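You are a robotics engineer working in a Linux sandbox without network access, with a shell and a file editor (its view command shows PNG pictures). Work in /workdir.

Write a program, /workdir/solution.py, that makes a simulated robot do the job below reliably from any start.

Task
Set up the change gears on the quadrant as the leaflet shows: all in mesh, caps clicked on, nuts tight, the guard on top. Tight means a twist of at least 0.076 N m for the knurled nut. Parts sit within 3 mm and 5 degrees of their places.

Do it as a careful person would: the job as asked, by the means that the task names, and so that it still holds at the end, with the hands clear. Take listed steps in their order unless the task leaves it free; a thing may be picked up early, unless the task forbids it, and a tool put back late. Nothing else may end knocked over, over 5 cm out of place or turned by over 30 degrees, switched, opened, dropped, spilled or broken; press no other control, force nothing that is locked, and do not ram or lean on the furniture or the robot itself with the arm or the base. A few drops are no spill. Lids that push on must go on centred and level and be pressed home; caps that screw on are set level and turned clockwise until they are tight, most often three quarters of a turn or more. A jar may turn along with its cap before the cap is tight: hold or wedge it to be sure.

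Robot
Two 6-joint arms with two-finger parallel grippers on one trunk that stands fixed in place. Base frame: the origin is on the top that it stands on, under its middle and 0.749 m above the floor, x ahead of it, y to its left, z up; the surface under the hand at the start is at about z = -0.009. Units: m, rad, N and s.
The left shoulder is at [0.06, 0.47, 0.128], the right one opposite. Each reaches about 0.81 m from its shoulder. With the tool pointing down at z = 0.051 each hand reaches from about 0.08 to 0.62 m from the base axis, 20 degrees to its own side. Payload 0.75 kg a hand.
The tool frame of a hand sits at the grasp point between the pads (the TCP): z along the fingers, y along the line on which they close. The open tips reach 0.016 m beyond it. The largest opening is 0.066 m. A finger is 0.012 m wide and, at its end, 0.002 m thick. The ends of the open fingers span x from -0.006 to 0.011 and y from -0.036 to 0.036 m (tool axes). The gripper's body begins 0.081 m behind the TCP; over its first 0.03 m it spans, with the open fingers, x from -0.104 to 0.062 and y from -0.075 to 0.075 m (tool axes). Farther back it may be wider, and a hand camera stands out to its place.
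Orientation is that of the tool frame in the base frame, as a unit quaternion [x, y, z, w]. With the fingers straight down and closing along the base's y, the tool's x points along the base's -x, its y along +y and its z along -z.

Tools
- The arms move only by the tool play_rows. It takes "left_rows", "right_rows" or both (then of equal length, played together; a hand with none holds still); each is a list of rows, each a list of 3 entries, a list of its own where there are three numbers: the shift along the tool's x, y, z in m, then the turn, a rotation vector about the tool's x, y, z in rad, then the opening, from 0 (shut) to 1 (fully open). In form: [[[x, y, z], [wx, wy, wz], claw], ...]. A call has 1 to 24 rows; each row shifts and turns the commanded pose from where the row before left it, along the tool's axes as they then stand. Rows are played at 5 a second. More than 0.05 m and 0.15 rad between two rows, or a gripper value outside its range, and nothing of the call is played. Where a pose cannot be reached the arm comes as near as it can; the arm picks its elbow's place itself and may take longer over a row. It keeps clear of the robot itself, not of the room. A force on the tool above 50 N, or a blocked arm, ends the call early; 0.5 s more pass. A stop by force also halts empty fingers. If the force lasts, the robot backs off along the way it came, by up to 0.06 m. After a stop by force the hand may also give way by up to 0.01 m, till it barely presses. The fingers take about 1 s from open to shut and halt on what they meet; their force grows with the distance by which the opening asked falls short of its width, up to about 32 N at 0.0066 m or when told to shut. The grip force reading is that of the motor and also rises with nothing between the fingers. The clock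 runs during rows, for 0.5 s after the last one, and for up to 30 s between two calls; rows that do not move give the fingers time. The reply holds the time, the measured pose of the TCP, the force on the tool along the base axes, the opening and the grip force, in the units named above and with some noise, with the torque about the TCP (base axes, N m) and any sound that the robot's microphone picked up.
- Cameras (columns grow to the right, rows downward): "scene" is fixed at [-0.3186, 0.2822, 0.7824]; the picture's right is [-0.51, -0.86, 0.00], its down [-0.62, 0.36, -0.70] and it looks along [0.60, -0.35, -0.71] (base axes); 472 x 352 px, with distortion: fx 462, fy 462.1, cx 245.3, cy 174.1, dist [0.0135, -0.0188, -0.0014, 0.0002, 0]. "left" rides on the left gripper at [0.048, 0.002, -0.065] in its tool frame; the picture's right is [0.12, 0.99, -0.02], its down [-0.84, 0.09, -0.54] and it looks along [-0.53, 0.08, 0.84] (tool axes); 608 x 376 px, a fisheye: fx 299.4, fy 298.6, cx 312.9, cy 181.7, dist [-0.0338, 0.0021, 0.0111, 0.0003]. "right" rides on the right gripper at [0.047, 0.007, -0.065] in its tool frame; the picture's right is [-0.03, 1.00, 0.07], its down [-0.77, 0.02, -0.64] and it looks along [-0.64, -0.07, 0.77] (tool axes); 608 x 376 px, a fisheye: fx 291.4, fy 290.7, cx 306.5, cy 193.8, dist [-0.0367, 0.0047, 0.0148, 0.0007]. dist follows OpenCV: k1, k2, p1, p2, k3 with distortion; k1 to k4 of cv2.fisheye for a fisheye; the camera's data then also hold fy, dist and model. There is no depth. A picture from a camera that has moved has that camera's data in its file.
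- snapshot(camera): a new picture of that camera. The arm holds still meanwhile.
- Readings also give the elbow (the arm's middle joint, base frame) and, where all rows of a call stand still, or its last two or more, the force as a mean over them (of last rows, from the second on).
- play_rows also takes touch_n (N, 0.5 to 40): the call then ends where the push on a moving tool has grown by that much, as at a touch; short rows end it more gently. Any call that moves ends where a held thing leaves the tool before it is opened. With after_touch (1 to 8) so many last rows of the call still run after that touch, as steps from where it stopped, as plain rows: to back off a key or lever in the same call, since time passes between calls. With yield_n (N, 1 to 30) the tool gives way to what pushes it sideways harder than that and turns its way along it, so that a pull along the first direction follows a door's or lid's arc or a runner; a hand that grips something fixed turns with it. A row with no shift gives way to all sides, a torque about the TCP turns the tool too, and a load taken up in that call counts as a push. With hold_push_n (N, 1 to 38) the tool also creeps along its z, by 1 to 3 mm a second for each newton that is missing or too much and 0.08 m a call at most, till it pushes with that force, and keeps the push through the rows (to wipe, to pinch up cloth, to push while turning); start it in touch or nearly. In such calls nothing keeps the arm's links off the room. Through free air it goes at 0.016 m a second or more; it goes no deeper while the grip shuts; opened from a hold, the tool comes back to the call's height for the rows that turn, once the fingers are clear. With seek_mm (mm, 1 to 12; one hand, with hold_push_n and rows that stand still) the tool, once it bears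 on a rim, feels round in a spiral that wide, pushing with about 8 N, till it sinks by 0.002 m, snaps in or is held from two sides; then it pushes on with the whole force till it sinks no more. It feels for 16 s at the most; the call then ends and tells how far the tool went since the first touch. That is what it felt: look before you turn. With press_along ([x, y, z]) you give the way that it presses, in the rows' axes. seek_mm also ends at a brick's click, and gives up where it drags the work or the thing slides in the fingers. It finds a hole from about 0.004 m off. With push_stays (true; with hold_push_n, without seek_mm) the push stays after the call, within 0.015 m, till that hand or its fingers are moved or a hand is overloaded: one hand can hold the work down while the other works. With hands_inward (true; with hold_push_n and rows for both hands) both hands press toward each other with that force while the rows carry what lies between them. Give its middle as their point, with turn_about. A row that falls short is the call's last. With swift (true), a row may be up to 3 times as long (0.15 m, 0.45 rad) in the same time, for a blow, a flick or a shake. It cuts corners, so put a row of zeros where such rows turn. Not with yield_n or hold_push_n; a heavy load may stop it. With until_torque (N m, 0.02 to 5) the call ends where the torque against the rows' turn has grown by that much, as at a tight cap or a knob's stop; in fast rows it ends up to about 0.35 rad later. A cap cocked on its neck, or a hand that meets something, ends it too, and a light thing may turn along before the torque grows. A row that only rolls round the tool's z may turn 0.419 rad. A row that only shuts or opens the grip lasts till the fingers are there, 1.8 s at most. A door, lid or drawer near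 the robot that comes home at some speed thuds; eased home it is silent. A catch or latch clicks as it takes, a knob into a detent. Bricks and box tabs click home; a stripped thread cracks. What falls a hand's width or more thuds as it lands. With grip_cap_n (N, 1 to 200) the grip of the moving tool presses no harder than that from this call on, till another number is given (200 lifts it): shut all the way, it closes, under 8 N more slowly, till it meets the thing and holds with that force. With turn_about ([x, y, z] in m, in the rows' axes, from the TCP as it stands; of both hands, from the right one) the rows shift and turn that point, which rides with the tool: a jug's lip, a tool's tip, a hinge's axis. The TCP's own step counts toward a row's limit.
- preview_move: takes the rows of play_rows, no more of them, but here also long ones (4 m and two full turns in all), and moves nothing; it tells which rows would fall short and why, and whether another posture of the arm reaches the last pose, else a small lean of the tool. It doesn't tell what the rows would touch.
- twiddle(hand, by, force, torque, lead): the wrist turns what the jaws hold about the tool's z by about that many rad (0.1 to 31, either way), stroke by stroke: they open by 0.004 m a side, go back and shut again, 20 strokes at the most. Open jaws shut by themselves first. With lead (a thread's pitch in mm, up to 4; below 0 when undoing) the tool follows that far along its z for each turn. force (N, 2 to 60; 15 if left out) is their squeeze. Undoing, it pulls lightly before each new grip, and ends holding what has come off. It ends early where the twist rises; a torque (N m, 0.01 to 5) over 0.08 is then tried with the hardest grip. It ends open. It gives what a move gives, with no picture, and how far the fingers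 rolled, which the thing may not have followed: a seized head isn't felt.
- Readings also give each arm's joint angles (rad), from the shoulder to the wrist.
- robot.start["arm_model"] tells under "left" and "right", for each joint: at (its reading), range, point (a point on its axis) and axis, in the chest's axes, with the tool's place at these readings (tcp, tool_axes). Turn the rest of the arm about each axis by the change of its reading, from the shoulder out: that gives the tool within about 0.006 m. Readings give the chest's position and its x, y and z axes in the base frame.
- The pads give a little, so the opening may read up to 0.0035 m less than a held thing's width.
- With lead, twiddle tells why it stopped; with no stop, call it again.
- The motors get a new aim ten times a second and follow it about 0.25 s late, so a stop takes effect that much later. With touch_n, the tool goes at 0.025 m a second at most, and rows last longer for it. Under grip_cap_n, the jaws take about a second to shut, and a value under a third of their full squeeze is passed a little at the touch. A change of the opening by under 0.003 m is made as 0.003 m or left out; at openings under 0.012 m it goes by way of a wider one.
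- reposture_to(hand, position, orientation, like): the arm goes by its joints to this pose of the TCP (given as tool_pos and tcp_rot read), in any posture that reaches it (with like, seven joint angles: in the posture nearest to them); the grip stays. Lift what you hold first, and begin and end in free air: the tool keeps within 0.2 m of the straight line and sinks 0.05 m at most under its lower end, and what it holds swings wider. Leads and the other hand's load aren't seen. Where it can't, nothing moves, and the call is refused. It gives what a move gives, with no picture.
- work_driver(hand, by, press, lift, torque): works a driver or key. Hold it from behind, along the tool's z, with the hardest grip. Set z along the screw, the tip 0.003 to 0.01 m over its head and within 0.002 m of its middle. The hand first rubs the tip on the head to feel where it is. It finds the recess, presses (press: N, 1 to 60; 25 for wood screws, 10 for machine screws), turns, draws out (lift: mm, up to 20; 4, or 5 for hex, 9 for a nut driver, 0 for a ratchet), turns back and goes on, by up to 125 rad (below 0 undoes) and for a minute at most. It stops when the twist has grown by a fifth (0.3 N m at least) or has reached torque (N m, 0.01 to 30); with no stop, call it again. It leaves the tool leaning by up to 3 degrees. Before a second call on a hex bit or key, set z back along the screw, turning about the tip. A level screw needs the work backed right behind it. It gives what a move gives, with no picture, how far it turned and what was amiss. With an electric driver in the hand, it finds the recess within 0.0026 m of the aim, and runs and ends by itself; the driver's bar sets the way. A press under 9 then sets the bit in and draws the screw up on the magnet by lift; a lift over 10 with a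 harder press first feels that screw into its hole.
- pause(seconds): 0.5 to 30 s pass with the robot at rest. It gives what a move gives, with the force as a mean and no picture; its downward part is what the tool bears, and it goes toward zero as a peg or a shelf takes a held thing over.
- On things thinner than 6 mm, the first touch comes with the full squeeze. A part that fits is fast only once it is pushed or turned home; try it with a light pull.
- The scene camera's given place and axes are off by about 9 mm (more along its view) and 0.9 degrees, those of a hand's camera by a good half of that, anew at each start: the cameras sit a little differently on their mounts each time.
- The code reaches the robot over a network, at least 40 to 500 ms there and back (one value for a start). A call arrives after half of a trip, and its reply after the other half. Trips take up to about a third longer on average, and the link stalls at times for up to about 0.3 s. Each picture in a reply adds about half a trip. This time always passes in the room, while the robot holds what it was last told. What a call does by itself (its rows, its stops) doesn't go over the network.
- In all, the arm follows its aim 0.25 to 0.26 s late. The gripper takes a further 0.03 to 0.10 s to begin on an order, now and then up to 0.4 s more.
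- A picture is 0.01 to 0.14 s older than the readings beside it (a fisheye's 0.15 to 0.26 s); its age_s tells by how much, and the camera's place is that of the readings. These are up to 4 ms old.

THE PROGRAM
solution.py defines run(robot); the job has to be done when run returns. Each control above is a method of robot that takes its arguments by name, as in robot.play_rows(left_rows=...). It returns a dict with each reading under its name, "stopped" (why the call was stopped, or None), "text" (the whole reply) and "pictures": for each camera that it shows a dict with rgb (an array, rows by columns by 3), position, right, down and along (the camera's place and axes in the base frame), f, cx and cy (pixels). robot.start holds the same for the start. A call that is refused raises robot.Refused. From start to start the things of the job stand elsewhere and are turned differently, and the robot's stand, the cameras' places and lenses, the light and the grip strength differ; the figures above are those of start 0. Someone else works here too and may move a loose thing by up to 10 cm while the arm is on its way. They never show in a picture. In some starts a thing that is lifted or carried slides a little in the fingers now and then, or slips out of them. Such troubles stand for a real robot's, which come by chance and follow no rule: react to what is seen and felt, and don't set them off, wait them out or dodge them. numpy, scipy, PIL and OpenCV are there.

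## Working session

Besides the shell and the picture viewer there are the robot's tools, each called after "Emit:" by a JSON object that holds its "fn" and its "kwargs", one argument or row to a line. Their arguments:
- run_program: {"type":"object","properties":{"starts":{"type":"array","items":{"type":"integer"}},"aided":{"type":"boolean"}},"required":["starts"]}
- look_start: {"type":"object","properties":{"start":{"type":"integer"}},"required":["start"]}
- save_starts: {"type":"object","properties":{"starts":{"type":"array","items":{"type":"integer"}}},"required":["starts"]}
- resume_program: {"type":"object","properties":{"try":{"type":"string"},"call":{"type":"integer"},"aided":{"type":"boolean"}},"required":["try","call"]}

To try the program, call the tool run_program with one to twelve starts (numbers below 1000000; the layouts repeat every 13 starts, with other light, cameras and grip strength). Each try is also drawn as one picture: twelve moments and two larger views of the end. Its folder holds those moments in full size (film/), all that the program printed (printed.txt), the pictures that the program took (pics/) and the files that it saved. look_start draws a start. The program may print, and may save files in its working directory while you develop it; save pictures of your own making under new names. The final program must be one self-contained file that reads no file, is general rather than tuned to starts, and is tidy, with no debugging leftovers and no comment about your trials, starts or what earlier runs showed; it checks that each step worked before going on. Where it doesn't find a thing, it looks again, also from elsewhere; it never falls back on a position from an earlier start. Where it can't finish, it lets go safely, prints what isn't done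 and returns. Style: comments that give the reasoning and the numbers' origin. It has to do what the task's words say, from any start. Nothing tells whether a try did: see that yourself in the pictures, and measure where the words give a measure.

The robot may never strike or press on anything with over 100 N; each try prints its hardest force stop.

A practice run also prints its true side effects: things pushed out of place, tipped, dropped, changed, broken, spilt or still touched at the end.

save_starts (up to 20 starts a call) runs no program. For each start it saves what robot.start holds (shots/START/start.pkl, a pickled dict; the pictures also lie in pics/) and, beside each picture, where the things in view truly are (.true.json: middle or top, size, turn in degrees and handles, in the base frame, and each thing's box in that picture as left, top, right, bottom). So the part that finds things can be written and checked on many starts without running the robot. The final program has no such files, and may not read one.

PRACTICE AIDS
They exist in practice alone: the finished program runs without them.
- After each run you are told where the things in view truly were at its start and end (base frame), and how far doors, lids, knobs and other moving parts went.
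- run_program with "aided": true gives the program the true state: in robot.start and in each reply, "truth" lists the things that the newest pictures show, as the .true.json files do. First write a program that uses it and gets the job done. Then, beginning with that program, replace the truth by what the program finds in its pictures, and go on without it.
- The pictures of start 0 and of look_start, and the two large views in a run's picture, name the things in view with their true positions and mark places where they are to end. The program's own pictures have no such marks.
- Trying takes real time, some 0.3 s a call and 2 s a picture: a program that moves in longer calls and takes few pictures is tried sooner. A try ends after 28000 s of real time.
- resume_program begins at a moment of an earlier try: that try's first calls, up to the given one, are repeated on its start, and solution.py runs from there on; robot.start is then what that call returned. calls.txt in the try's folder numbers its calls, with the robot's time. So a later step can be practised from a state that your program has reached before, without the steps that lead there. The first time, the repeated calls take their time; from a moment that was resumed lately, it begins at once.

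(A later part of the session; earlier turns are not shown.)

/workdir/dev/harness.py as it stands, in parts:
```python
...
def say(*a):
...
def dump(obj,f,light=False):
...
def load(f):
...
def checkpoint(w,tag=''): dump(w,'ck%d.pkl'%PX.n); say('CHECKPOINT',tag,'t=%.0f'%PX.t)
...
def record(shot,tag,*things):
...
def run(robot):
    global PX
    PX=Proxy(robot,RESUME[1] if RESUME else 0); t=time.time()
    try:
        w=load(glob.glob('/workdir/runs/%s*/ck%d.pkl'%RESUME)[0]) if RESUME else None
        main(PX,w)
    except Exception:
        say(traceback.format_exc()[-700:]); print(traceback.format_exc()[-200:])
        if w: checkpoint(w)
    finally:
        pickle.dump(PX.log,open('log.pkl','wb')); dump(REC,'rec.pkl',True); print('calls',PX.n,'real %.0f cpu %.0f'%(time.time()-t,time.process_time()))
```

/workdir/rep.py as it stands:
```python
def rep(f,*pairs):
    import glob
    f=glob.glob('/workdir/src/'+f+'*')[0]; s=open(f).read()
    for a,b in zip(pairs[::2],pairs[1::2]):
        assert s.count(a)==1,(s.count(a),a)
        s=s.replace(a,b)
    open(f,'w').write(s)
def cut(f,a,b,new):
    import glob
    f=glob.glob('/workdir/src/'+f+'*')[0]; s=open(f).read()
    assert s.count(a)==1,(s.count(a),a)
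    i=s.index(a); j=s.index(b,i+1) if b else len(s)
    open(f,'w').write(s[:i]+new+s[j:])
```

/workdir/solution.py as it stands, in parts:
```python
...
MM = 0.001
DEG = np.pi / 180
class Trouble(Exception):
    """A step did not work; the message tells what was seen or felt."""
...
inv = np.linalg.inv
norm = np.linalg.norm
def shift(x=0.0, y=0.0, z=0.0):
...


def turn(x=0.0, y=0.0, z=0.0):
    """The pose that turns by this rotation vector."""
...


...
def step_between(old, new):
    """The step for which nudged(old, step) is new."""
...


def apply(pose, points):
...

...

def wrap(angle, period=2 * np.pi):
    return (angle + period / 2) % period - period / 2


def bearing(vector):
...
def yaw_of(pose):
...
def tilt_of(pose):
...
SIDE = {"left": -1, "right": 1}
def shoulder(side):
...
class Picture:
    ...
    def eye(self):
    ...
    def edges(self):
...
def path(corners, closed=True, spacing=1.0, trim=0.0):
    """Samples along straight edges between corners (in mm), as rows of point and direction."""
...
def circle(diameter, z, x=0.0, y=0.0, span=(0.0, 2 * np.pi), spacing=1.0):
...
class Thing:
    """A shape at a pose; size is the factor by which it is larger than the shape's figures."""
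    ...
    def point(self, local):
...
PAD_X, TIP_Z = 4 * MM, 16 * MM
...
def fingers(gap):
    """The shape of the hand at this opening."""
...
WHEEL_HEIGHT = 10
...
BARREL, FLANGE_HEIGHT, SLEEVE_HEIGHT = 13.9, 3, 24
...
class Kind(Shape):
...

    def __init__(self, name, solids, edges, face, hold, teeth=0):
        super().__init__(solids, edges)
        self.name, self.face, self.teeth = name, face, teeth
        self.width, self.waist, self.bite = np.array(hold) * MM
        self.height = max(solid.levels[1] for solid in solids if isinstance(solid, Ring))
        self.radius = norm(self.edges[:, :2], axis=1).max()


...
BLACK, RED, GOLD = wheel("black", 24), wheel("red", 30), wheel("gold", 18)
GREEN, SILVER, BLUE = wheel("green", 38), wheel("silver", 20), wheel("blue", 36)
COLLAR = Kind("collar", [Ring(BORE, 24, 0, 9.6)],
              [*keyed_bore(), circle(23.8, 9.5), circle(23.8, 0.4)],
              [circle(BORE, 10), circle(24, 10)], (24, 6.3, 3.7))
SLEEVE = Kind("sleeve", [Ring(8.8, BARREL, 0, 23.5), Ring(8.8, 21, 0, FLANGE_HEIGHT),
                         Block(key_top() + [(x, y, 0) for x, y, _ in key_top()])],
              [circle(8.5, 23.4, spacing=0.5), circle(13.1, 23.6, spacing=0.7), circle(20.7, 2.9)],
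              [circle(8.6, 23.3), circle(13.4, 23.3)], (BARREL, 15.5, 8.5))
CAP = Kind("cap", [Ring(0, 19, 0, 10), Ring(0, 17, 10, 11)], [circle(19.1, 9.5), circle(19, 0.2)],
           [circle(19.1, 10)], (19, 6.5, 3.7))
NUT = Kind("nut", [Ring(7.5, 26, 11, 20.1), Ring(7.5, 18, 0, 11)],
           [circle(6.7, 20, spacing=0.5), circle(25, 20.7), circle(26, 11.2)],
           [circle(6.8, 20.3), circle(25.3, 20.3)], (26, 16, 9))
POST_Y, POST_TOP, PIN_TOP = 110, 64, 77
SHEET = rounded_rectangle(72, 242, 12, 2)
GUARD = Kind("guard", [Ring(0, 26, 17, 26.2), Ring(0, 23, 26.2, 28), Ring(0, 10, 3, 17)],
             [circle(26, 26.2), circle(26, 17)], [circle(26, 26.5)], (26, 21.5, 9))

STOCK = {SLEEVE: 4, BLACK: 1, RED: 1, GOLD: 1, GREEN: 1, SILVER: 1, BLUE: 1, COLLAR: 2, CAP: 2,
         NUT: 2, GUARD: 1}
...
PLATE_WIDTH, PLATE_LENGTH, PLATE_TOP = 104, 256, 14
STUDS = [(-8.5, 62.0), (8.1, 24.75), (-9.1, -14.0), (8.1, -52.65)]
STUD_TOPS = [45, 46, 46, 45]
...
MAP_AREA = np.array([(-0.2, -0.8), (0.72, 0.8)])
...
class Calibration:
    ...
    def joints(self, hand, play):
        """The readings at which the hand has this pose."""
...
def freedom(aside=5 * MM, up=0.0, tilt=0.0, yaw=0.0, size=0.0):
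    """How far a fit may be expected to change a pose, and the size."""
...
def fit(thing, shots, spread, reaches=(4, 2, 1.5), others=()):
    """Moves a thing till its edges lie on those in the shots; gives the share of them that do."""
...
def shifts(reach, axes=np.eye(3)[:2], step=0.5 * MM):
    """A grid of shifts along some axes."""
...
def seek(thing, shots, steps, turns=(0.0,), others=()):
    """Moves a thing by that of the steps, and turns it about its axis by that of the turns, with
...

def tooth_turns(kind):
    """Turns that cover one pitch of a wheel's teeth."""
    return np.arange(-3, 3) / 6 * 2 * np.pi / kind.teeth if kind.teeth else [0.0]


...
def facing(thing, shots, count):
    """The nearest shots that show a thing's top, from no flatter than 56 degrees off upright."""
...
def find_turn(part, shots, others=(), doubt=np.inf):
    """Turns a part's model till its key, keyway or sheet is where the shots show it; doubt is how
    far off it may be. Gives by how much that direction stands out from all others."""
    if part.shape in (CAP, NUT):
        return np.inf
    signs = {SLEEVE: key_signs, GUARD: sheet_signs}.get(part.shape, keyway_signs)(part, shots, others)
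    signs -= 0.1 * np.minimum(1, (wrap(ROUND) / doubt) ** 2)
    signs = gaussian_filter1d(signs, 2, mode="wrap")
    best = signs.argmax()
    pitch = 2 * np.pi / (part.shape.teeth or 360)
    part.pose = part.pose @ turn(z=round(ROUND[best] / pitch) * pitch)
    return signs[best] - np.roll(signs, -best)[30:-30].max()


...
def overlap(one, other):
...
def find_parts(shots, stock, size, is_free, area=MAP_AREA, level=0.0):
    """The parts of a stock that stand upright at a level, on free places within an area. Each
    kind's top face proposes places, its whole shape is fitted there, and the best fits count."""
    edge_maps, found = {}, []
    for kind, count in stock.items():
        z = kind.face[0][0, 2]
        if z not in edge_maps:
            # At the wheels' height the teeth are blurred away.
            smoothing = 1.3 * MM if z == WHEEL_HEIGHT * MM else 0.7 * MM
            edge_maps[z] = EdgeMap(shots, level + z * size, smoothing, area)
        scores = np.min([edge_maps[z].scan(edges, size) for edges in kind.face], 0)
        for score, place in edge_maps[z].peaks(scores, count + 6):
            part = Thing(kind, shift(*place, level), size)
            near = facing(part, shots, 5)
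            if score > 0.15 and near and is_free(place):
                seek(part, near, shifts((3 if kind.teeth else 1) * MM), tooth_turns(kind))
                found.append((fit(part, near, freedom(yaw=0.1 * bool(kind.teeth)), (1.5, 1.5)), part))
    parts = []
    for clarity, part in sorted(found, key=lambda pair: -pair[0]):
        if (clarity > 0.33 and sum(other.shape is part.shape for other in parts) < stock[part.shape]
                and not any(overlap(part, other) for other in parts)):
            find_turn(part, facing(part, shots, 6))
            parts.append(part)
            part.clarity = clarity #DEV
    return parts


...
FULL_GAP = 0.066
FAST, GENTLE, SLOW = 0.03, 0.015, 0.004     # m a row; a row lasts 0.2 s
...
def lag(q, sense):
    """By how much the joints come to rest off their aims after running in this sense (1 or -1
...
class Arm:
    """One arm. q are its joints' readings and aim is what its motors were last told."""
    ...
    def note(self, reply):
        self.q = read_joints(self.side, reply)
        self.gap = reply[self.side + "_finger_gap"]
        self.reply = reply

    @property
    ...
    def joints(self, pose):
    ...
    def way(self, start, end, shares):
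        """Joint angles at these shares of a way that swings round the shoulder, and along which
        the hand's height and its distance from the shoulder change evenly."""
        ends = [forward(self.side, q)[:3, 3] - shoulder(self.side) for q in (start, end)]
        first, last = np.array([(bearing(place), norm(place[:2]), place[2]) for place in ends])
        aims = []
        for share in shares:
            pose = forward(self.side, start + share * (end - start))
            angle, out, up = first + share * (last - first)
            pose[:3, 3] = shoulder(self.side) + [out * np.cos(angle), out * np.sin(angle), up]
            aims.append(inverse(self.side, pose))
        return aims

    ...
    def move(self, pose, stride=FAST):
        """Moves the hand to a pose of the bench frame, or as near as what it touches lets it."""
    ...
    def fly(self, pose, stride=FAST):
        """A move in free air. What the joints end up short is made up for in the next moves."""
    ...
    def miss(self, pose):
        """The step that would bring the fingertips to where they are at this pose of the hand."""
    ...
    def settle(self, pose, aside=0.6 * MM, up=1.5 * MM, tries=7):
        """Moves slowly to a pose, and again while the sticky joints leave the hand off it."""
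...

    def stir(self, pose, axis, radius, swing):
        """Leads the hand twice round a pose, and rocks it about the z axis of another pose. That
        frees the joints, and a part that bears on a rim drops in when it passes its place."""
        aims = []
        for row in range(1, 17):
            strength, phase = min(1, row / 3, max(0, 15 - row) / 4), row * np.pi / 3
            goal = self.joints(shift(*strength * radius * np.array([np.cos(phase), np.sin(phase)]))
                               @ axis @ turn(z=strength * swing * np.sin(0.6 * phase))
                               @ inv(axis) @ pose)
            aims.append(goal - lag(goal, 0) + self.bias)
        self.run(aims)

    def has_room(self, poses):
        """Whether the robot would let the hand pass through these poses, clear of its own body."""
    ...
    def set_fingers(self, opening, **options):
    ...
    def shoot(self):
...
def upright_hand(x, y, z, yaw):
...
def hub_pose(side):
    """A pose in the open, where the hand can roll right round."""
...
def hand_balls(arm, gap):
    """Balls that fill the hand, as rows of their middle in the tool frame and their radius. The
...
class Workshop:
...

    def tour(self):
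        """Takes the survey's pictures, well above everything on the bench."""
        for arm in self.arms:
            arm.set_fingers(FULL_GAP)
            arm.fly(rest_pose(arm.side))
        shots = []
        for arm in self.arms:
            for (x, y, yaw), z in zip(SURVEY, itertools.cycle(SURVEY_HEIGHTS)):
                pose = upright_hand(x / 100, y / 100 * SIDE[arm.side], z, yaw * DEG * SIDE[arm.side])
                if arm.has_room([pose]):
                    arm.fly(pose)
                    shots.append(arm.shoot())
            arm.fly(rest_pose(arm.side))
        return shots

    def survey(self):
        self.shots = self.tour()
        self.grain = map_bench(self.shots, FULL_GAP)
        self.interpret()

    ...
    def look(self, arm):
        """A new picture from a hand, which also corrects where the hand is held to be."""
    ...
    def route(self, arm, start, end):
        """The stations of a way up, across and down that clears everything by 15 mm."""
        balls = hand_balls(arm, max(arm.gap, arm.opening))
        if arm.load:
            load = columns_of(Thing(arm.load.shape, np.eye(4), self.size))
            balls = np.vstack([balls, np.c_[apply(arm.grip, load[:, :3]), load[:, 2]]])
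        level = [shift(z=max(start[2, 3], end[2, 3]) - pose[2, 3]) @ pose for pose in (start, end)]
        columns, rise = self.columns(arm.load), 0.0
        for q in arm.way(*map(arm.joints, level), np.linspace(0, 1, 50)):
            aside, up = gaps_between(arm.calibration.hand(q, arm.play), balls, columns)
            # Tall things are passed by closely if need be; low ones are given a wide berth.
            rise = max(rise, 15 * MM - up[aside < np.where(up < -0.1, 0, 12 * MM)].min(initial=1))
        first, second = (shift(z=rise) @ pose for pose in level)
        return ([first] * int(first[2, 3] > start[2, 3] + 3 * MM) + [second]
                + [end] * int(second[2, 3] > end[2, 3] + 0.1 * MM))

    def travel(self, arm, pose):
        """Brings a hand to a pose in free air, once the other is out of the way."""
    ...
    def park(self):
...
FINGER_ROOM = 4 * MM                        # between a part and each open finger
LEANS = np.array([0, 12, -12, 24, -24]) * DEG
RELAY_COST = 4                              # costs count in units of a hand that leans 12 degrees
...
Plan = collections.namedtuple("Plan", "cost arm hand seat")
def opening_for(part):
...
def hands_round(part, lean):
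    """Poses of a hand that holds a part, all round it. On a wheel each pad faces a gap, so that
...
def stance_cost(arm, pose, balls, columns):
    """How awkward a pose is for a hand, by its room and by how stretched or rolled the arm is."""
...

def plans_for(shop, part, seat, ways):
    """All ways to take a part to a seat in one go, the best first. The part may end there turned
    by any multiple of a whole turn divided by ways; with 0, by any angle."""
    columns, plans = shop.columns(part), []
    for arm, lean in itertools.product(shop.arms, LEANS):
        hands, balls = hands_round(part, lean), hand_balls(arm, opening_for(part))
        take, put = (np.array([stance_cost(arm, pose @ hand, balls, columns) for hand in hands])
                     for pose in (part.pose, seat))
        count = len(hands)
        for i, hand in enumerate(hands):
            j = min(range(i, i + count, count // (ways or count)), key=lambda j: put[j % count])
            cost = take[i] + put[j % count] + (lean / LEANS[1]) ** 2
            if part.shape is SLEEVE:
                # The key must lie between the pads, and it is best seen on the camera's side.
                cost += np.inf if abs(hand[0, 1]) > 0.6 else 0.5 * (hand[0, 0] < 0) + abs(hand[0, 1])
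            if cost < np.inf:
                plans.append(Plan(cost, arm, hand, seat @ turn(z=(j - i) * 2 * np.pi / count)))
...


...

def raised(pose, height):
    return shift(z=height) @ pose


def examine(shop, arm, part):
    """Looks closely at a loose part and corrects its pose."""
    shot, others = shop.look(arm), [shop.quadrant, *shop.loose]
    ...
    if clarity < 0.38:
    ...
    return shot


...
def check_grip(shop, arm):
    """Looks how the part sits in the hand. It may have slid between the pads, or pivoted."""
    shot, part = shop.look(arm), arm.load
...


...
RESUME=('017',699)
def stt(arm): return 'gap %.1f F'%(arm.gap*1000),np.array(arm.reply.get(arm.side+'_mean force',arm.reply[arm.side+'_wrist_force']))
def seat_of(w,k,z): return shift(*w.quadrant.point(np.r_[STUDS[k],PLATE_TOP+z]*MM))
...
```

View /workdir/v/a.png

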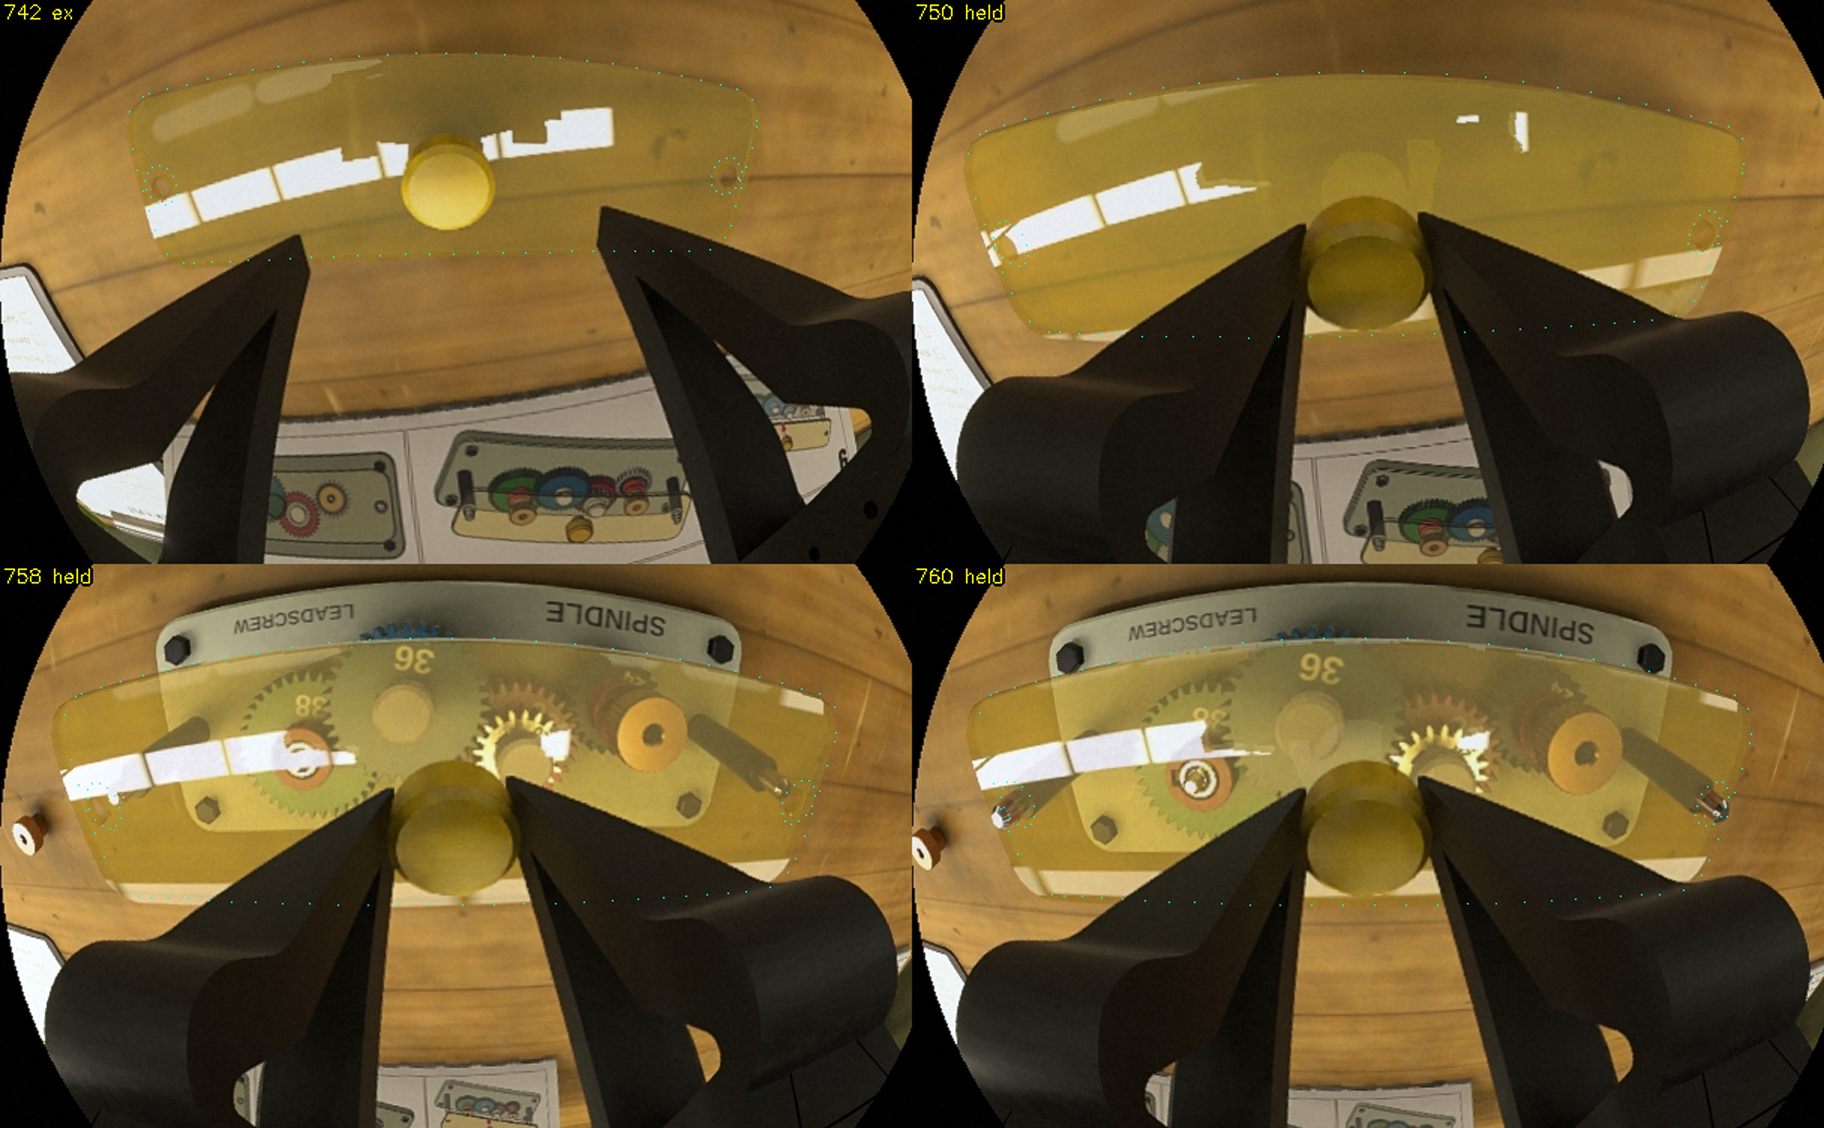

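```bash
cd /workdir && cat > /tmp/r.py <<'E'
import sys; sys.path.insert(0,'/workdir')
from rep import *
rep('35','''    def __init__(self, name, solids, edges, face, hold, teeth=0):''','''    def __init__(self, name, solids, edges, face, hold, teeth=0):''',
'''        self.radius = norm(self.edges[:, :2], axis=1).max()
''','''        self.radius = max(self.width / 2, *(ring.outer for ring in rings))
''','''        self.height = max(solid.levels[1] for solid in solids if isinstance(solid, Ring))
''','''        rings = [solid for solid in solids if isinstance(solid, Ring)]
        self.height = max(ring.levels[1] for ring in rings)
''','[circle(26, 26.2), circle(26, 17)], [circle','[circle(26, 26.2), circle(26, 17), SHEET], [circle')
rep('10','def wrap(','''def raised(pose, height):
    return shift(z=height) @ pose


def wrap(''')
rep('60','''    signs = gaussian_filter1d(signs, 2, mode="wrap")
''','''    if part.shape is GUARD:
        signs[90:270] = signs.min()     # its two ends are alike
    signs = gaussian_filter1d(signs, 0.7 if part.shape is GUARD else 2, mode="wrap")
''','''def tooth_turns(''','''def yaw_freedom(kind):
    """Only teeth and the guard's sheet tell a fit how a part is turned."""
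    return 0.05 * bool(kind.teeth or kind is GUARD)


def tooth_turns(''','''                found.append((fit(part, near, freedom(yaw=0.1 * bool(kind.teeth)), (1.5, 1.5)), part))
''','''                if kind is GUARD:
                    part.pose = shift(*place, level)
                    find_turn(part, near)
                found.append((fit(part, near, freedom(yaw=yaw_freedom(kind)), (1.5, 1.5)), part))
''')
rep('70','''        self.reply = reply
''','''        self.heard += str(reply.get("heard", ""))
        self.reply = reply
''','''    def stir(self''','''    def follow(self, poses, **options):
        """Leads the hand through poses, one a row."""
        goals = [self.joints(pose) for pose in poses]
        self.run([goal - lag(goal, 0) + self.bias for goal in goals], **options)

    def stir(self''','''        aims = []
        for row in range(1, 17):''','''        poses = []
        for row in range(1, 17):''','''            goal = self.joints(shift(*strength * radius * np.array([np.cos(phase), np.sin(phase)]))
                               @ axis @ turn(z=strength * swing * np.sin(0.6 * phase))
                               @ inv(axis) @ pose)
            aims.append(goal - lag(goal, 0) + self.bias)
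        self.run(aims)
''','''            poses.append(shift(*strength * radius * np.array([np.cos(phase), np.sin(phase)]))
                         @ swung(pose, axis, strength * swing * np.sin(0.6 * phase)))
        self.follow(poses)

    def roll_to(self, angle):
        """Rolls the wrist alone, which may go 0.419 rad a row."""
        angles = np.linspace(self.aim[5], angle, int(abs(angle - self.aim[5]) / 0.4) + 2)
        self.run([np.r_[self.aim[:5], a] for a in (*angles[1:], angle)])
''')
rep('10','def wrap(','''def swung(pose, axis, angle):
    """A pose turned about the z axis of another."""
    return axis @ turn(z=angle) @ inv(axis) @ pose


def wrap(''')
rep('80','''        columns, rise = self.columns(arm.load), 0.0
''','''        # Someone may have moved a part into the way; the tallest is 28 mm.
        columns = np.vstack([self.columns(arm.load), [*start[:2, 3], 2.0, 22 * MM]])
        rise = 0.0
''')
cut('85','def plans_for',None,'''def plans_for(arms, columns, part, seat, ways, leans=LEANS):
    """All ways to take a part to a seat in one go, the best first. The part may end there turned
    by any multiple of a whole turn divided by ways; with 0, by any angle."""
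    plans = []
    for arm, lean in itertools.product(arms, leans):
        hands, balls = hands_round(part, lean), hand_balls(arm, opening_for(part))
        take, put = (np.array([stance_cost(arm, pose @ hand, balls, columns) for hand in hands])
                     for pose in (part.pose, seat))
        count = len(hands)
        for i, hand in enumerate(hands):
            j = min(range(i, i + count, count // (ways or count)), key=lambda j: put[j % count])
            cost = take[i] + put[j % count] + (lean / LEANS[1]) ** 2
            if part.shape is SLEEVE:
                # The key must lie between the pads, and it is best seen on the camera's side.
                cost += np.inf if abs(hand[0, 1]) > 0.6 else (hand[0, 0] < 0) + abs(hand[0, 1])
            if part.shape is GUARD:
                # Pads that close along the sheet keep its ends level, and the camera sees both.
                cost += abs(hand[0, 1])
            if cost < np.inf:
                plans.append(Plan(cost, arm, hand, seat @ turn(z=(j - i) * 2 * np.pi / count)))
    return sorted(plans, key=lambda plan: plan.cost)
''')
E
python /tmp/r.py; cat > src/90_handling.py <<'E'


# ------------------------------------------------------------------------------------------------
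# Finding a part again, taking it, keeping track of it in the hand, and letting it go
# ------------------------------------------------------------------------------------------------

VIEW_HEIGHT = 40 * MM   # over the pose of a grip: the part then shows whole beyond the fingertips
CLEAR_TURN = 0.18       # a key that faces the camera stands out by 0.25 or more, a glint by 0.1


class Handler(Workshop):
    """Handles loose parts."""

    def __init__(self, robot):
        super().__init__(robot)
        self.lost_at = {}       # for each kind, where one was last seen before it went missing
        self.taken_from = None

    def others(self):
        return [self.quadrant, *self.loose, *self.fitted]

    def first_with_room(self, plans, part):
        """The first plan by which the hand gets to the part without meeting the robot's body."""
        for plan in itertools.islice(plans, 60):
            if plan.arm is not self.busy:
                self.park()
            pose = part.pose @ plan.hand
            if plan.arm.has_room([hub_pose(plan.arm.side), raised(pose, 2 * VIEW_HEIGHT), pose]):
                return plan
        raise Trouble(f"no hand can get at the {part.shape.name}")

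    def hover(self, part, side=None):
        """Brings a hand over a part, with its camera to that side (a bearing) if one is given."""
        columns, plans = self.columns(part), []
        for arm, lean in itertools.product(self.arms, LEANS):
            balls = hand_balls(arm, FULL_GAP)
            for hand in hands_round(part, lean):
                pose = raised(part.pose @ hand, VIEW_HEIGHT)
                cost = stance_cost(arm, pose, balls, columns) + (lean / LEANS[1]) ** 2
                cost += 0 if side is None else 4 * wrap(yaw_of(pose) - side) ** 2
                plans.append(Plan(cost + 0.7 * (arm is not self.busy), arm, inv(part.pose) @ pose, None))
        plans = sorted((plan for plan in plans if plan.cost < np.inf), key=lambda plan: plan.cost)
        plan = self.first_with_room(plans, part)
        plan.arm.opening = FULL_GAP
        self.travel(plan.arm, part.pose @ plan.hand)
        return plan.arm

    def forget(self, part):
        self.lost_at[part.shape] = part.pose[:2, 3]
        if part in self.loose:
            self.loose.remove(part)

    def examine(self, arm, part):
        """Looks closely at a loose part and corrects its pose."""
        shot, kind = self.look(arm), part.shape
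        seek(part, [shot], shifts(2 * MM), tooth_turns(kind), self.others())
        clarity = fit(part, [shot], freedom(yaw=yaw_freedom(kind)), others=self.others())
        record(shot,'ex',part); say('examine',part.shape.name,clarity,shot.doubt*1000) #DEV
        if clarity < 0.33:
            self.forget(part)
            raise Trouble(f"the {kind.name} is not where it was")
        return shot

    def find_key(self, part, doubt=np.inf):
        """Looks at a part from more and more sides till it is clear how it is turned."""
        first, shots = yaw_of(part.pose), []
        for side in first + np.array([0, 120, 240, 60, 180, 300]) * DEG:
            shots.append(self.look(self.hover(part, side)))
            margin = find_turn(part, shots, self.others(), doubt)
            record(shots[-1],'key',part); say('key',margin,wrap(yaw_of(part.pose)-first)/DEG) #DEV
            if margin > CLEAR_TURN:
                break

    def look_round(self, place):
        """Pictures of the surroundings of a place, from up to four sides."""
        shots, sides = [], []
        for arm in sorted(self.arms, key=lambda arm: norm(shoulder(arm.side)[:2] - place)):
            balls = hand_balls(arm, FULL_GAP)
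            for back, yaw in itertools.product((0.08, 0.14, 0.02), np.arange(0, 360, 15) * DEG):
                pose = upright_hand(*place, 0.14, yaw) @ shift(x=back)
                if (all(abs(wrap(yaw - side)) > 80 * DEG for side in sides)
                        and stance_cost(arm, pose, balls, self.fixtures) < 3):
                    self.travel(arm, hub_pose(arm.side)) if arm is not self.busy else None
                    if arm.has_room([hub_pose(arm.side), pose]):
                        arm.opening = FULL_GAP
                        self.travel(arm, pose)
                        shots.append(self.look(arm))
                        sides.append(yaw)
        return shots

    def take_stock(self, shots, area=MAP_AREA):
        """Brings the list of loose parts up to date with new pictures of an area."""
        stock = collections.Counter(STOCK) - collections.Counter(part.shape for part in self.fitted)
        found = find_parts(shots, stock, self.size, self.is_free, area)
        say('stock',[(p.shape.name,p.pose[:2,3],round(p.clarity,2)) for p in found]) #DEV
        for part in list(self.loose):
            near = facing(part, shots, 3)
            if any(overlap(part, other) for other in found):
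                self.loose.remove(part)
            elif near and fit(copy.copy(part), near, freedom(MM), (1.5,), self.others()) < 0.25:
                self.forget(part)
        self.loose += found

    def parts_of(self, kind):
        """The loose parts of a kind. If none is known, one is looked for: first round the place
        where it went missing, then all over the bench."""
        def known():
            return [part for part in self.loose if part.shape is kind]

        if not known() and kind in self.lost_at:
            place = self.lost_at[kind]
            self.take_stock(self.look_round(place), np.clip(place + [[-0.16], [0.16]], *MAP_AREA))
        if not known():
            self.park()
            self.take_stock(self.tour(self.look))
        if not known():
            raise Trouble(f"no {kind.name} is to be seen")
        return known()

    def free_spots(self, part):
        """Places in the open to set a part down: before each arm, and where both reach best."""
        columns = self.columns(part)
        grid = np.mgrid[0.1:0.42:0.01, -0.35:0.35:0.01].reshape(2, -1).T
        # Tall things need the room of the whole hand, low ones that of the fingers.
        needed = columns[:, 2] + np.where(columns[:, 3] > 0.1, 0.09, part.shape.radius + 0.022)
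        grid = grid[(norm(grid[:, None] - columns[:, :2], axis=2) > needed).all(1)]
        costs = [np.max([norm(grid - shoulder(side)[:2], axis=1) for side in SIDE], 0)]
        costs += [norm(grid - [0.25, y], axis=1) for y in (0.1, -0.1, 0.25, -0.25)]
        return [shift(*grid[cost.argmin()]) for cost in costs]

    def plans(self, part, seat, ways):
        """Plans to take a part to its seat, or else to a place where it can be gripped anew."""
        columns, leans = self.columns(part), LEANS[:1 if part.shape is NUT else None]
        direct = plans_for(self.arms, columns, part, seat, ways, leans)
        yield from (plan for plan in direct if plan.cost <= RELAY_COST + 1)
        rest = [plan for plan in direct if plan.cost > RELAY_COST + 1]
        for spot in [] if part.shape is GUARD else self.free_spots(part):
            onward = plans_for(self.arms, columns, Thing(part.shape, spot, part.size), seat, 0, leans)
            if onward and norm(spot[:2, 3] - part.pose[:2, 3]) > 0.02:
                rest += [plan._replace(cost=plan.cost + RELAY_COST + onward[0].cost)
                         for plan in plans_for(self.arms, columns, part, spot, 0)]
        yield from sorted(rest, key=lambda plan: plan.cost)

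    def approach(self, part, seat, ways):
        """Brings a hand over a part, and plans again if it turns out to lie otherwise."""
        for tries in range(3):
            plan = self.first_with_room(self.plans(part, seat, ways), part)
            say('PLAN',part.shape.name,plan.arm.side,plan.cost,'lean',180-tilt_of(plan.hand)/DEG,part.pose[:2,3],plan.seat[:3,3]) #DEV
            plan.arm.opening, planned = FULL_GAP, yaw_of(part.pose)
            self.travel(plan.arm, raised(part.pose @ plan.hand, VIEW_HEIGHT))
            shot, seen = self.examine(plan.arm, part), copy.copy(part)
            margin = find_turn(seen, [shot], self.others())
            say('turn',margin,wrap(yaw_of(seen.pose)-planned)/DEG) #DEV
            if margin > CLEAR_TURN:
                part.pose = seen.pose
            elif not tries:
                self.find_key(part)
                continue
            if abs(wrap(yaw_of(part.pose) - planned)) < 10 * DEG:
                return plan
        raise Trouble(f"it stays unclear how the {part.shape.name} is turned")

    def take(self, part, plan):
        arm, kind = plan.arm, part.shape
        clear = kind.height - kind.waist + kind.bite + 5 * MM
        arm.opening = opening_for(part)
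        arm.fly(raised(part.pose @ plan.hand, clear + 5 * MM), GENTLE)
        self.examine(arm, part)
        arm.settle(raised(part.pose @ plan.hand, clear), 1.3 * MM, 3 * MM)
        arm.settle(part.pose @ plan.hand, 1.2 * MM, 1.2 * MM)
        self.examine(arm, part)
        grip = inv(arm.pose) @ part.pose
        arm.set_fingers(0.0)
        say('shut',kind.width*part.size*1000,arm.gap*1000) #DEV
        if not holds(arm, part):
            self.forget(part)
            raise Trouble(f"the fingers shut to {arm.gap / MM:.0f} mm, which is no {kind.name}")
        # The pads have centred the part between them.
        arm.load, arm.grip, self.taken_from = part, shift(y=-grip[1, 3]) @ grip, part.pose
        self.loose.remove(part)
        arm.fly(raised(arm.pose, VIEW_HEIGHT), GENTLE)
        self.check_grip(arm)

    def check_grip(self, arm):
        """Looks how the part sits in the hand. It may have slid between the pads, or pivoted."""
        part, kind = arm.load, arm.load.shape
        if not holds(arm, part):
            raise Trouble(f"the {kind.name} has slipped")
        shot = self.look(arm)
        pads, before = arm.pose @ shift(PAD_X, 0, TIP_Z - kind.bite), part.pose
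        spread = freedom(1 * MM, 0.5 * MM, 0.02, yaw_freedom(kind))
        fits = [(fit(part, [shot], spread, others=self.fitted), part.pose)]
        for pivot in np.arange(-15, 16, 5) * DEG:
            part.pose = pads @ turn(y=pivot) @ inv(pads) @ before
            seek(part, [shot], shifts(7 * MM, pads[:3, [0, 2]].T), tooth_turns(kind), self.fitted)
            # A slide has to explain the picture clearly better than none.
            fits.append((0.88 * fit(part, [shot], spread, (2, 1.5), self.fitted), part.pose))
        clarity, part.pose = max(fits, key=lambda pair: pair[0])
        record(shot,'held',part); say('held',fits[0][0],clarity,step_between(arm.grip,inv(arm.pose)@part.pose)*1000) #DEV
        if clarity < 0.22:
            raise Trouble(f"it is unclear how the {kind.name} sits in the hand")
        arm.grip = inv(arm.pose) @ part.pose

    def let_go(self, arm):
        """Takes the push off the part, frees it and lifts the hand off it."""
        arm.move(arm.pose, SLOW)
        arm.set_fingers(opening_for(arm.load))
        arm.load = None
        arm.fly(raised(arm.pose, VIEW_HEIGHT), GENTLE)

    def put_down(self, arm, pose):
        part = arm.load
        self.travel(arm, raised(pose, 12 * MM) @ inv(arm.grip))
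        with contextlib.suppress(Trouble):
            self.check_grip(arm)
        arm.move(raised(pose, -3 * MM) @ inv(arm.grip), SLOW)
        rested = arm.pose @ arm.grip
        self.let_go(arm)
        part.pose = shift(*rested[:2, 3], pose[2, 3]) @ turn(z=yaw_of(rested))
        self.loose.append(part)

    def fetch(self, kind, seat, ways):
        """Takes a part in a grip that suits its seat. Gives the plan for that."""
        part = min(self.parts_of(kind), key=lambda part: norm(part.pose[:2, 3] - seat[:2, 3]))
        for _ in range(4):
            plan = self.approach(part, seat, ways)
            self.take(part, plan)
            if np.allclose(plan.seat[:3, 3], seat[:3, 3]):
                return plan
            self.put_down(plan.arm, plan.seat)
        raise Trouble(f"no grip suits the {kind.name}")

    def recover(self):
        """After a step that failed: lifts the hand clear, and puts back what it still holds."""
        arm = self.busy
        if not arm:
            return
        if arm.load and not holds(arm, arm.load):
            arm.load.pose = arm.pose @ arm.grip
            self.forget(arm.load)
            arm.load = None
        if not arm.load:
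            arm.set_fingers(max(arm.opening, min(FULL_GAP, arm.gap + 2 * FINGER_ROOM * (arm.opening == 0))))
        arm.fly(raised(arm.pose, max(0.0, 0.1 - arm.pose[2, 3])), GENTLE)
        if arm.load:
            self.put_down(arm, self.taken_from)


def holds(arm, part):
    """Whether the fingers' gap is that part's width; the pads give by about a millimetre."""
    return abs(arm.gap + 1.1 * MM - part.shape.width * part.size) < 3 * MM
E
cat > src/95_job.py <<'E'


# ------------------------------------------------------------------------------------------------
# The job
# ------------------------------------------------------------------------------------------------

# The leaflet's steps: a part, its stud (counted from the spindle's), the height of its underside
# over the plate in mm, and the wheel that it meshes with.
Step = collections.namedtuple("Step", "kind stud level mate", defaults=[None])
LOWER, UPPER = FLANGE_HEIGHT, FLANGE_HEIGHT + WHEEL_HEIGHT
STEPS = [*(Step(SLEEVE, stud, 0) for stud in range(4)),
         Step(BLACK, 0, LOWER), Step(RED, 1, LOWER, BLACK),
         Step(GOLD, 2, LOWER), Step(GREEN, 3, LOWER, GOLD),
         Step(SILVER, 1, UPPER), Step(BLUE, 2, UPPER, SILVER),
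         Step(COLLAR, 0, UPPER), Step(COLLAR, 3, UPPER),
         Step(CAP, 1, SLEEVE_HEIGHT), Step(CAP, 2, SLEEVE_HEIGHT),
         Step(NUT, 0, SLEEVE_HEIGHT), Step(NUT, 3, SLEEVE_HEIGHT),
         Step(GUARD, None, POST_TOP - PLATE_TOP)]

SEATED = 2 * MM         # heights are seen to about a millimetre; a part that hangs is 8 mm high
CAP_PROUD = 3 * MM      # a cap that is on but hasn't clicked
NUT_PROUD = 6.5 * MM    # a nut that stands on the thread's start: six turns of 1 mm
STROKE = 5.2            # rad of the wrist's roll
TIGHT = 0.13            # N m: the 0.076 asked for, with room for the reading's noise


def describe(step):
    return step.kind.name + (" on the posts" if step.stud is None else f" on stud {step.stud + 1}")


def mesh_turn(kind, pose, mate):
    """The least turn of a wheel at this pose that brings its teeth into the gaps of its mate."""
    toward = bearing(mate.pose[:2, 3] - pose[:2, 3])
    return wrap(kind.teeth * (toward - yaw_of(pose))
                + mate.shape.teeth * (toward + np.pi - yaw_of(mate.pose)) - np.pi) / kind.teeth


class Fitter(Handler):
    """Builds the gear train."""

    def seat(self, step):
        stud = (0, 0) if step.stud is None else STUDS[step.stud]
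        return self.quadrant.pose @ shift(*np.r_[stud, PLATE_TOP + step.level] * MM * self.size)

    def key_and_mesh(self, step):
        """Looks at the sleeve's key and the mate's teeth. Gives the seat turned to suit each."""
        sleeve = self.fitted[step.stud]
        self.find_key(sleeve, doubt=0.4)
        keyed = meshed = shift(*self.seat(step)[:3, 3]) @ turn(z=yaw_of(sleeve.pose))
        for mate in (part for part in self.fitted if part.shape is step.mate):
            shot = self.look(self.busy)
            seek(mate, [shot], shifts(0), tooth_turns(step.mate), self.others())
            c=fit(mate, [shot], freedom(0.3 * MM, yaw=0.05), others=self.others())
            meshed = keyed @ turn(z=mesh_turn(step.kind, keyed, mate))
            record(shot,'mate',mate); say('mesh',c,mesh_turn(step.kind, keyed, mate)/DEG) #DEV
        return keyed, meshed

    def bring_over(self, arm, seat, entry):
        """Holds the part 3 mm over the height at which it meets what it goes onto."""
        self.travel(arm, raised(seat, entry + 16 * MM) @ inv(arm.grip))
        self.check_grip(arm)
        arm.settle(raised(seat, entry + 3 * MM) @ inv(arm.grip))

    def work_down(self, arm, seat, height, swing):
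        """Lowers the part till it is within a height of its seat. The aim lies 4.5 mm deeper,
        which makes a push of some 8 N; where the part hangs, it is stirred more and more."""
        def hangs():
            say(' down',height*1000,step_between(seat,arm.pose@arm.grip)*1000) #DEV
            return (arm.pose @ arm.grip)[2, 3] > seat[2, 3] + height

        goal = raised(seat, height - 4.5 * MM)
        arm.move(goal @ inv(arm.grip), SLOW)
        for strength in (0.3, 0.5, 0.75, 1.0):
            if not hangs():
                return
            self.check_grip(arm)
            arm.stir(raised(goal, -3 * MM * strength) @ inv(arm.grip), seat, 4 * MM * strength,
                     swing * strength)
        if hangs():
            raise Trouble(f"the {arm.load.shape.name} won't go down")

    def put_on(self, step):
        """Fetches a part and slides it home. Gives the pose in which it is left."""
        def over_seat(level):
            return (level - step.level) * MM * self.size

        kind = step.kind
        if kind.teeth or kind is COLLAR:
            keyed, meshed = self.key_and_mesh(step)
            arm = self.fetch(kind, keyed, 1).arm
            entry, swing = over_seat(SLEEVE_HEIGHT + 1), 16 * DEG
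            # A lower wheel meets the key first and turns its sleeve into mesh; an upper one meets
            # its mate's teeth first and turns the mate till the key fits.
            stages = [(keyed, SEATED)]
            if step.mate and step.level == LOWER:
                stages = [(keyed, over_seat(19.5)), (meshed, over_seat(19.5)), (meshed, SEATED)]
            elif step.mate:
                stages.insert(0, (meshed, over_seat(22.5)))
        else:
            _, arm, _, seat = self.fetch(kind, self.seat(step), 2 * (kind is GUARD))
            top = PIN_TOP if kind is GUARD else STUD_TOPS[step.stud]
            entry, swing = over_seat(top - PLATE_TOP), 2 * DEG
            stages = [(seat, SEATED + CAP_PROUD * (kind is CAP))]
            if kind is SLEEVE:
                stages.insert(0, (seat, entry - 4 * MM))
            if kind is NUT:
                return self.start_thread(arm, seat)
        for tries_left in (2, 1, 0):
            self.bring_over(arm, stages[0][0], entry)
            try:
                for seat, height in stages:
                    self.work_down(arm, seat, height, swing)
                self.check_grip(arm)
                if norm(arm.load.pose[:3, 3] - seat[:3, 3]) < height + 1.5 * MM:
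                    break
                raise Trouble(f"the {kind.name} is seen off its seat")
            except Trouble:
                if not tries_left or not holds(arm, arm.load):
                    raise
                arm.move(raised(arm.pose, entry), SLOW)
        left = seat @ turn(z=yaw_of(arm.load.pose) - yaw_of(seat))
        self.let_go(arm)
        return left

    def see_on_stud(self, arm, part):
        """Looks at a part that is held to be at its seat. Gives how far above that it is."""
        kind, seat, shot = part.shape, part.pose, self.look(arm)
        steps = shifts(16 * MM, np.eye(3)[2:]) + [0, 0, 14 * MM]
        spread = freedom(0.3 * MM, 3 * MM, 0.02 * (kind is GUARD), yaw_freedom(kind))
        fits = []
        for share, some in ((1.0, shifts(0)), (0.9, steps)):
            part.pose = seat
            seek(part, [shot], some, tooth_turns(kind), self.others())
            fits.append((share * fit(part, [shot], spread, others=self.others()), part.pose))
        clarity, seen = max(fits, key=lambda pair: pair[0])
        part.pose = seen; record(shot,'stud',part); say('stud',fits[0][0],clarity,step_between(seat,seen)*1000) #DEV
        part.pose = seat @ turn(z=yaw_of(seen) - yaw_of(seat))
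        return clarity, seen[2, 3] - seat[2, 3]

    def mount(self, step):
        """Gets a part onto its stud, with new tries where that fails."""
        proud = {CAP: CAP_PROUD, NUT: NUT_PROUD}.get(step.kind, 0)
        for _ in range(6):
            try:
                part, least = Thing(step.kind, self.put_on(step), self.size), 0.3
            except Trouble as trouble:
                print(f"{describe(step)}: {trouble}")
                say('TROUBLE',trouble); checkpoint(self,'trouble') #DEV
                self.recover()
                # A part that slipped out over its stud may have fallen into place.
                part, least = Thing(step.kind, self.seat(step), self.size), 0.45
                if norm(self.lost_at.get(step.kind, np.inf) - part.pose[:2, 3]) > 0.02:
                    continue
                self.hover(part)
            clarity, height = self.see_on_stud(self.busy, part)
            if clarity < least:
                self.forget(part)
            elif height < proud + 3.5 * MM:
                return part
            else:
                part.pose = raised(part.pose, height)
                self.loose.append(part)
        raise Trouble("six tries failed")

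    def has_clicked(self):
        return any(sound in arm.heard for arm in self.arms for sound in ("snap", "click"))

    def click_home(self, cap):
        """Presses on the cap with the shut fingertips: a grip would slide at the force it needs."""
        for _ in range(3):
            if self.has_clicked():
                return
            arm = self.hover(cap)
            arm.set_fingers(0.0)
            self.look(arm)
            touch = arm.pose
            touch[:3, 3] += cap.point([0, 0, CAP.height]) - apply(touch, [PAD_X, 0, TIP_Z])
            arm.settle(raised(touch, CAP_PROUD + 4 * MM), 1 * MM, 2 * MM)
            with contextlib.suppress(Trouble):
                # The arm gives about 1.6 N for each millimetre; a cap takes up to 32 N.
                for depth in np.arange(2, 30, 3) * MM:
                    arm.move(raised(touch, -depth), SLOW)
                    say('press',depth*1000,-arm.miss(touch)[:3]*1000,arm.reply[arm.side + "_wrist_force"]) #DEV
                    if self.has_clicked() or arm.reply[arm.side + "_wrist_force"][2] > 42:
                        break
            arm.move(raised(touch, 8 * MM), SLOW)
            arm.opening = FULL_GAP
            arm.fly(raised(touch, VIEW_HEIGHT), GENTLE)
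            self.see_on_stud(arm, cap) #DEV
        if not self.has_clicked():
            raise Trouble("no click was heard")

    def turn_nut(self, arm, seat, hand, angle, rows):
        """Turns the gripped nut clockwise under a light push. True if it ran up tight."""
        poses = [swung(raised(hand, -2.5 * MM), seat, -a) for a in np.linspace(0, angle, rows)]
        try:
            arm.follow(poses + poses[-1:], swift=True, until_torque=TIGHT)
        except Trouble:
            if "torque" not in str(arm.reply["stopped"]):
                raise
            return True
        finally: say('stroke',arm.q[5],apply(inv(arm.pose),seat[:3,3])*1000,arm.gap*1000) #DEV
        return False

    def wound_back(self, arm, seat, hand):
        """The pose swung about the seat so that the wrist has a whole stroke before it."""
        return swung(hand, seat, SIDE[arm.side] * arm.joints(hand)[5] + STROKE / 2)

    def start_thread(self, arm, seat):
        """Sets a nut on its stud and gives it the first stroke."""
        seat = self.wound_back(arm, seat, seat @ inv(arm.grip)) @ arm.grip
        self.bring_over(arm, seat, NUT_PROUD + 2 * MM)
        self.work_down(arm, seat, NUT_PROUD + 1.5 * MM, 0.0)
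        self.turn_nut(arm, seat, raised(seat, NUT_PROUD - MM) @ inv(arm.grip), STROKE, 23)
        self.let_go(arm)
        return seat

    def tighten(self, nut):
        """Runs a nut down stroke by stroke. Where it stops, a short slow turn proves the twist,
        with the nut in the middle of the pads: pads that slip long walk off it and loosen it."""
        arm, seat, stopped = self.busy, nut.pose, False
        hand = self.wound_back(arm, seat, seat @ hands_round(nut, 0.0)[0])
        for _ in range(18):
            arm.roll_to(arm.joints(hand)[5])
            clarity, height = self.see_on_stud(arm, nut)
            if clarity < 0.3:
                raise Trouble("the nut is no longer on its stud")
            proving = stopped and height < SEATED
            grip = raised(hand, height) @ shift(x=-3 * MM * proving)
            arm.settle(grip, 1 * MM, 2 * MM)
            arm.set_fingers(0.0)
            stopped = self.turn_nut(arm, seat, grip, *((0.3, 10) if proving else (STROKE, 23)))
            arm.set_fingers(opening_for(nut))
            if proving and stopped:
                arm.fly(raised(arm.pose, VIEW_HEIGHT), GENTLE)
                return
        raise Trouble("the nut doesn't come tight")

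    def carry_out(self, step):
        for arm in self.arms:
            arm.heard = ""
        part = self.mount(step)
        if step.kind is CAP:
            self.click_home(part)
        if step.kind is NUT:
            self.tighten(part)
        self.fitted.append(part)
E
cat > /tmp/r.py <<'E'
import sys; sys.path.insert(0,'/workdir')
from rep import *
rep('80','def tour(self):','def tour(self, shoot):','shots.append(arm.shoot())','shots.append(shoot(arm))','self.tour()','self.tour(Arm.shoot)')
E
python /tmp/r.py
cat > dev/full.py <<'E'
def main(robot,w):
    global W
    if not w: W=w=Fitter(robot); w.survey(); dump(w,'survey.pkl'); w.shots=None; checkpoint(w); say([(p.shape.name[:4],round(float(p.clarity),2)) for p in w.loose],w.size)
    elif open(glob.glob('/workdir/runs/%s*/trace.txt'%RESUME[0])[0]).read().count('%d CHECKPOINT trouble'%RESUME[1]): W=w; w.recover()
    W=w
    for step in STEPS[len(w.fitted):][:globals().get('LIMIT',99)]:
        say('STEP',describe(step)); w.carry_out(step); checkpoint(w)
    w.park(); print('DONE')
E
sed -i 's/        if w: checkpoint(w)/        if globals().get("W"): checkpoint(W,"crash")/' dev/harness.py; ./mk dev/full.py; python -m pyflakes solution.py 2>&1 | head; df -h /workdir | tail -1; du -sh runs/*|tail -8
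```

```text
python3.13: No module named pyflakes
/dev/vda        252G  4.0G   78G   5% /
6.0M	runs/011_start2
53M	runs/012_start2
202M	runs/013_start2
401M	runs/014_start2
152M	runs/015_start2
153M	runs/016_start2
102M	runs/017_start2
153M	runs/018_start2
```

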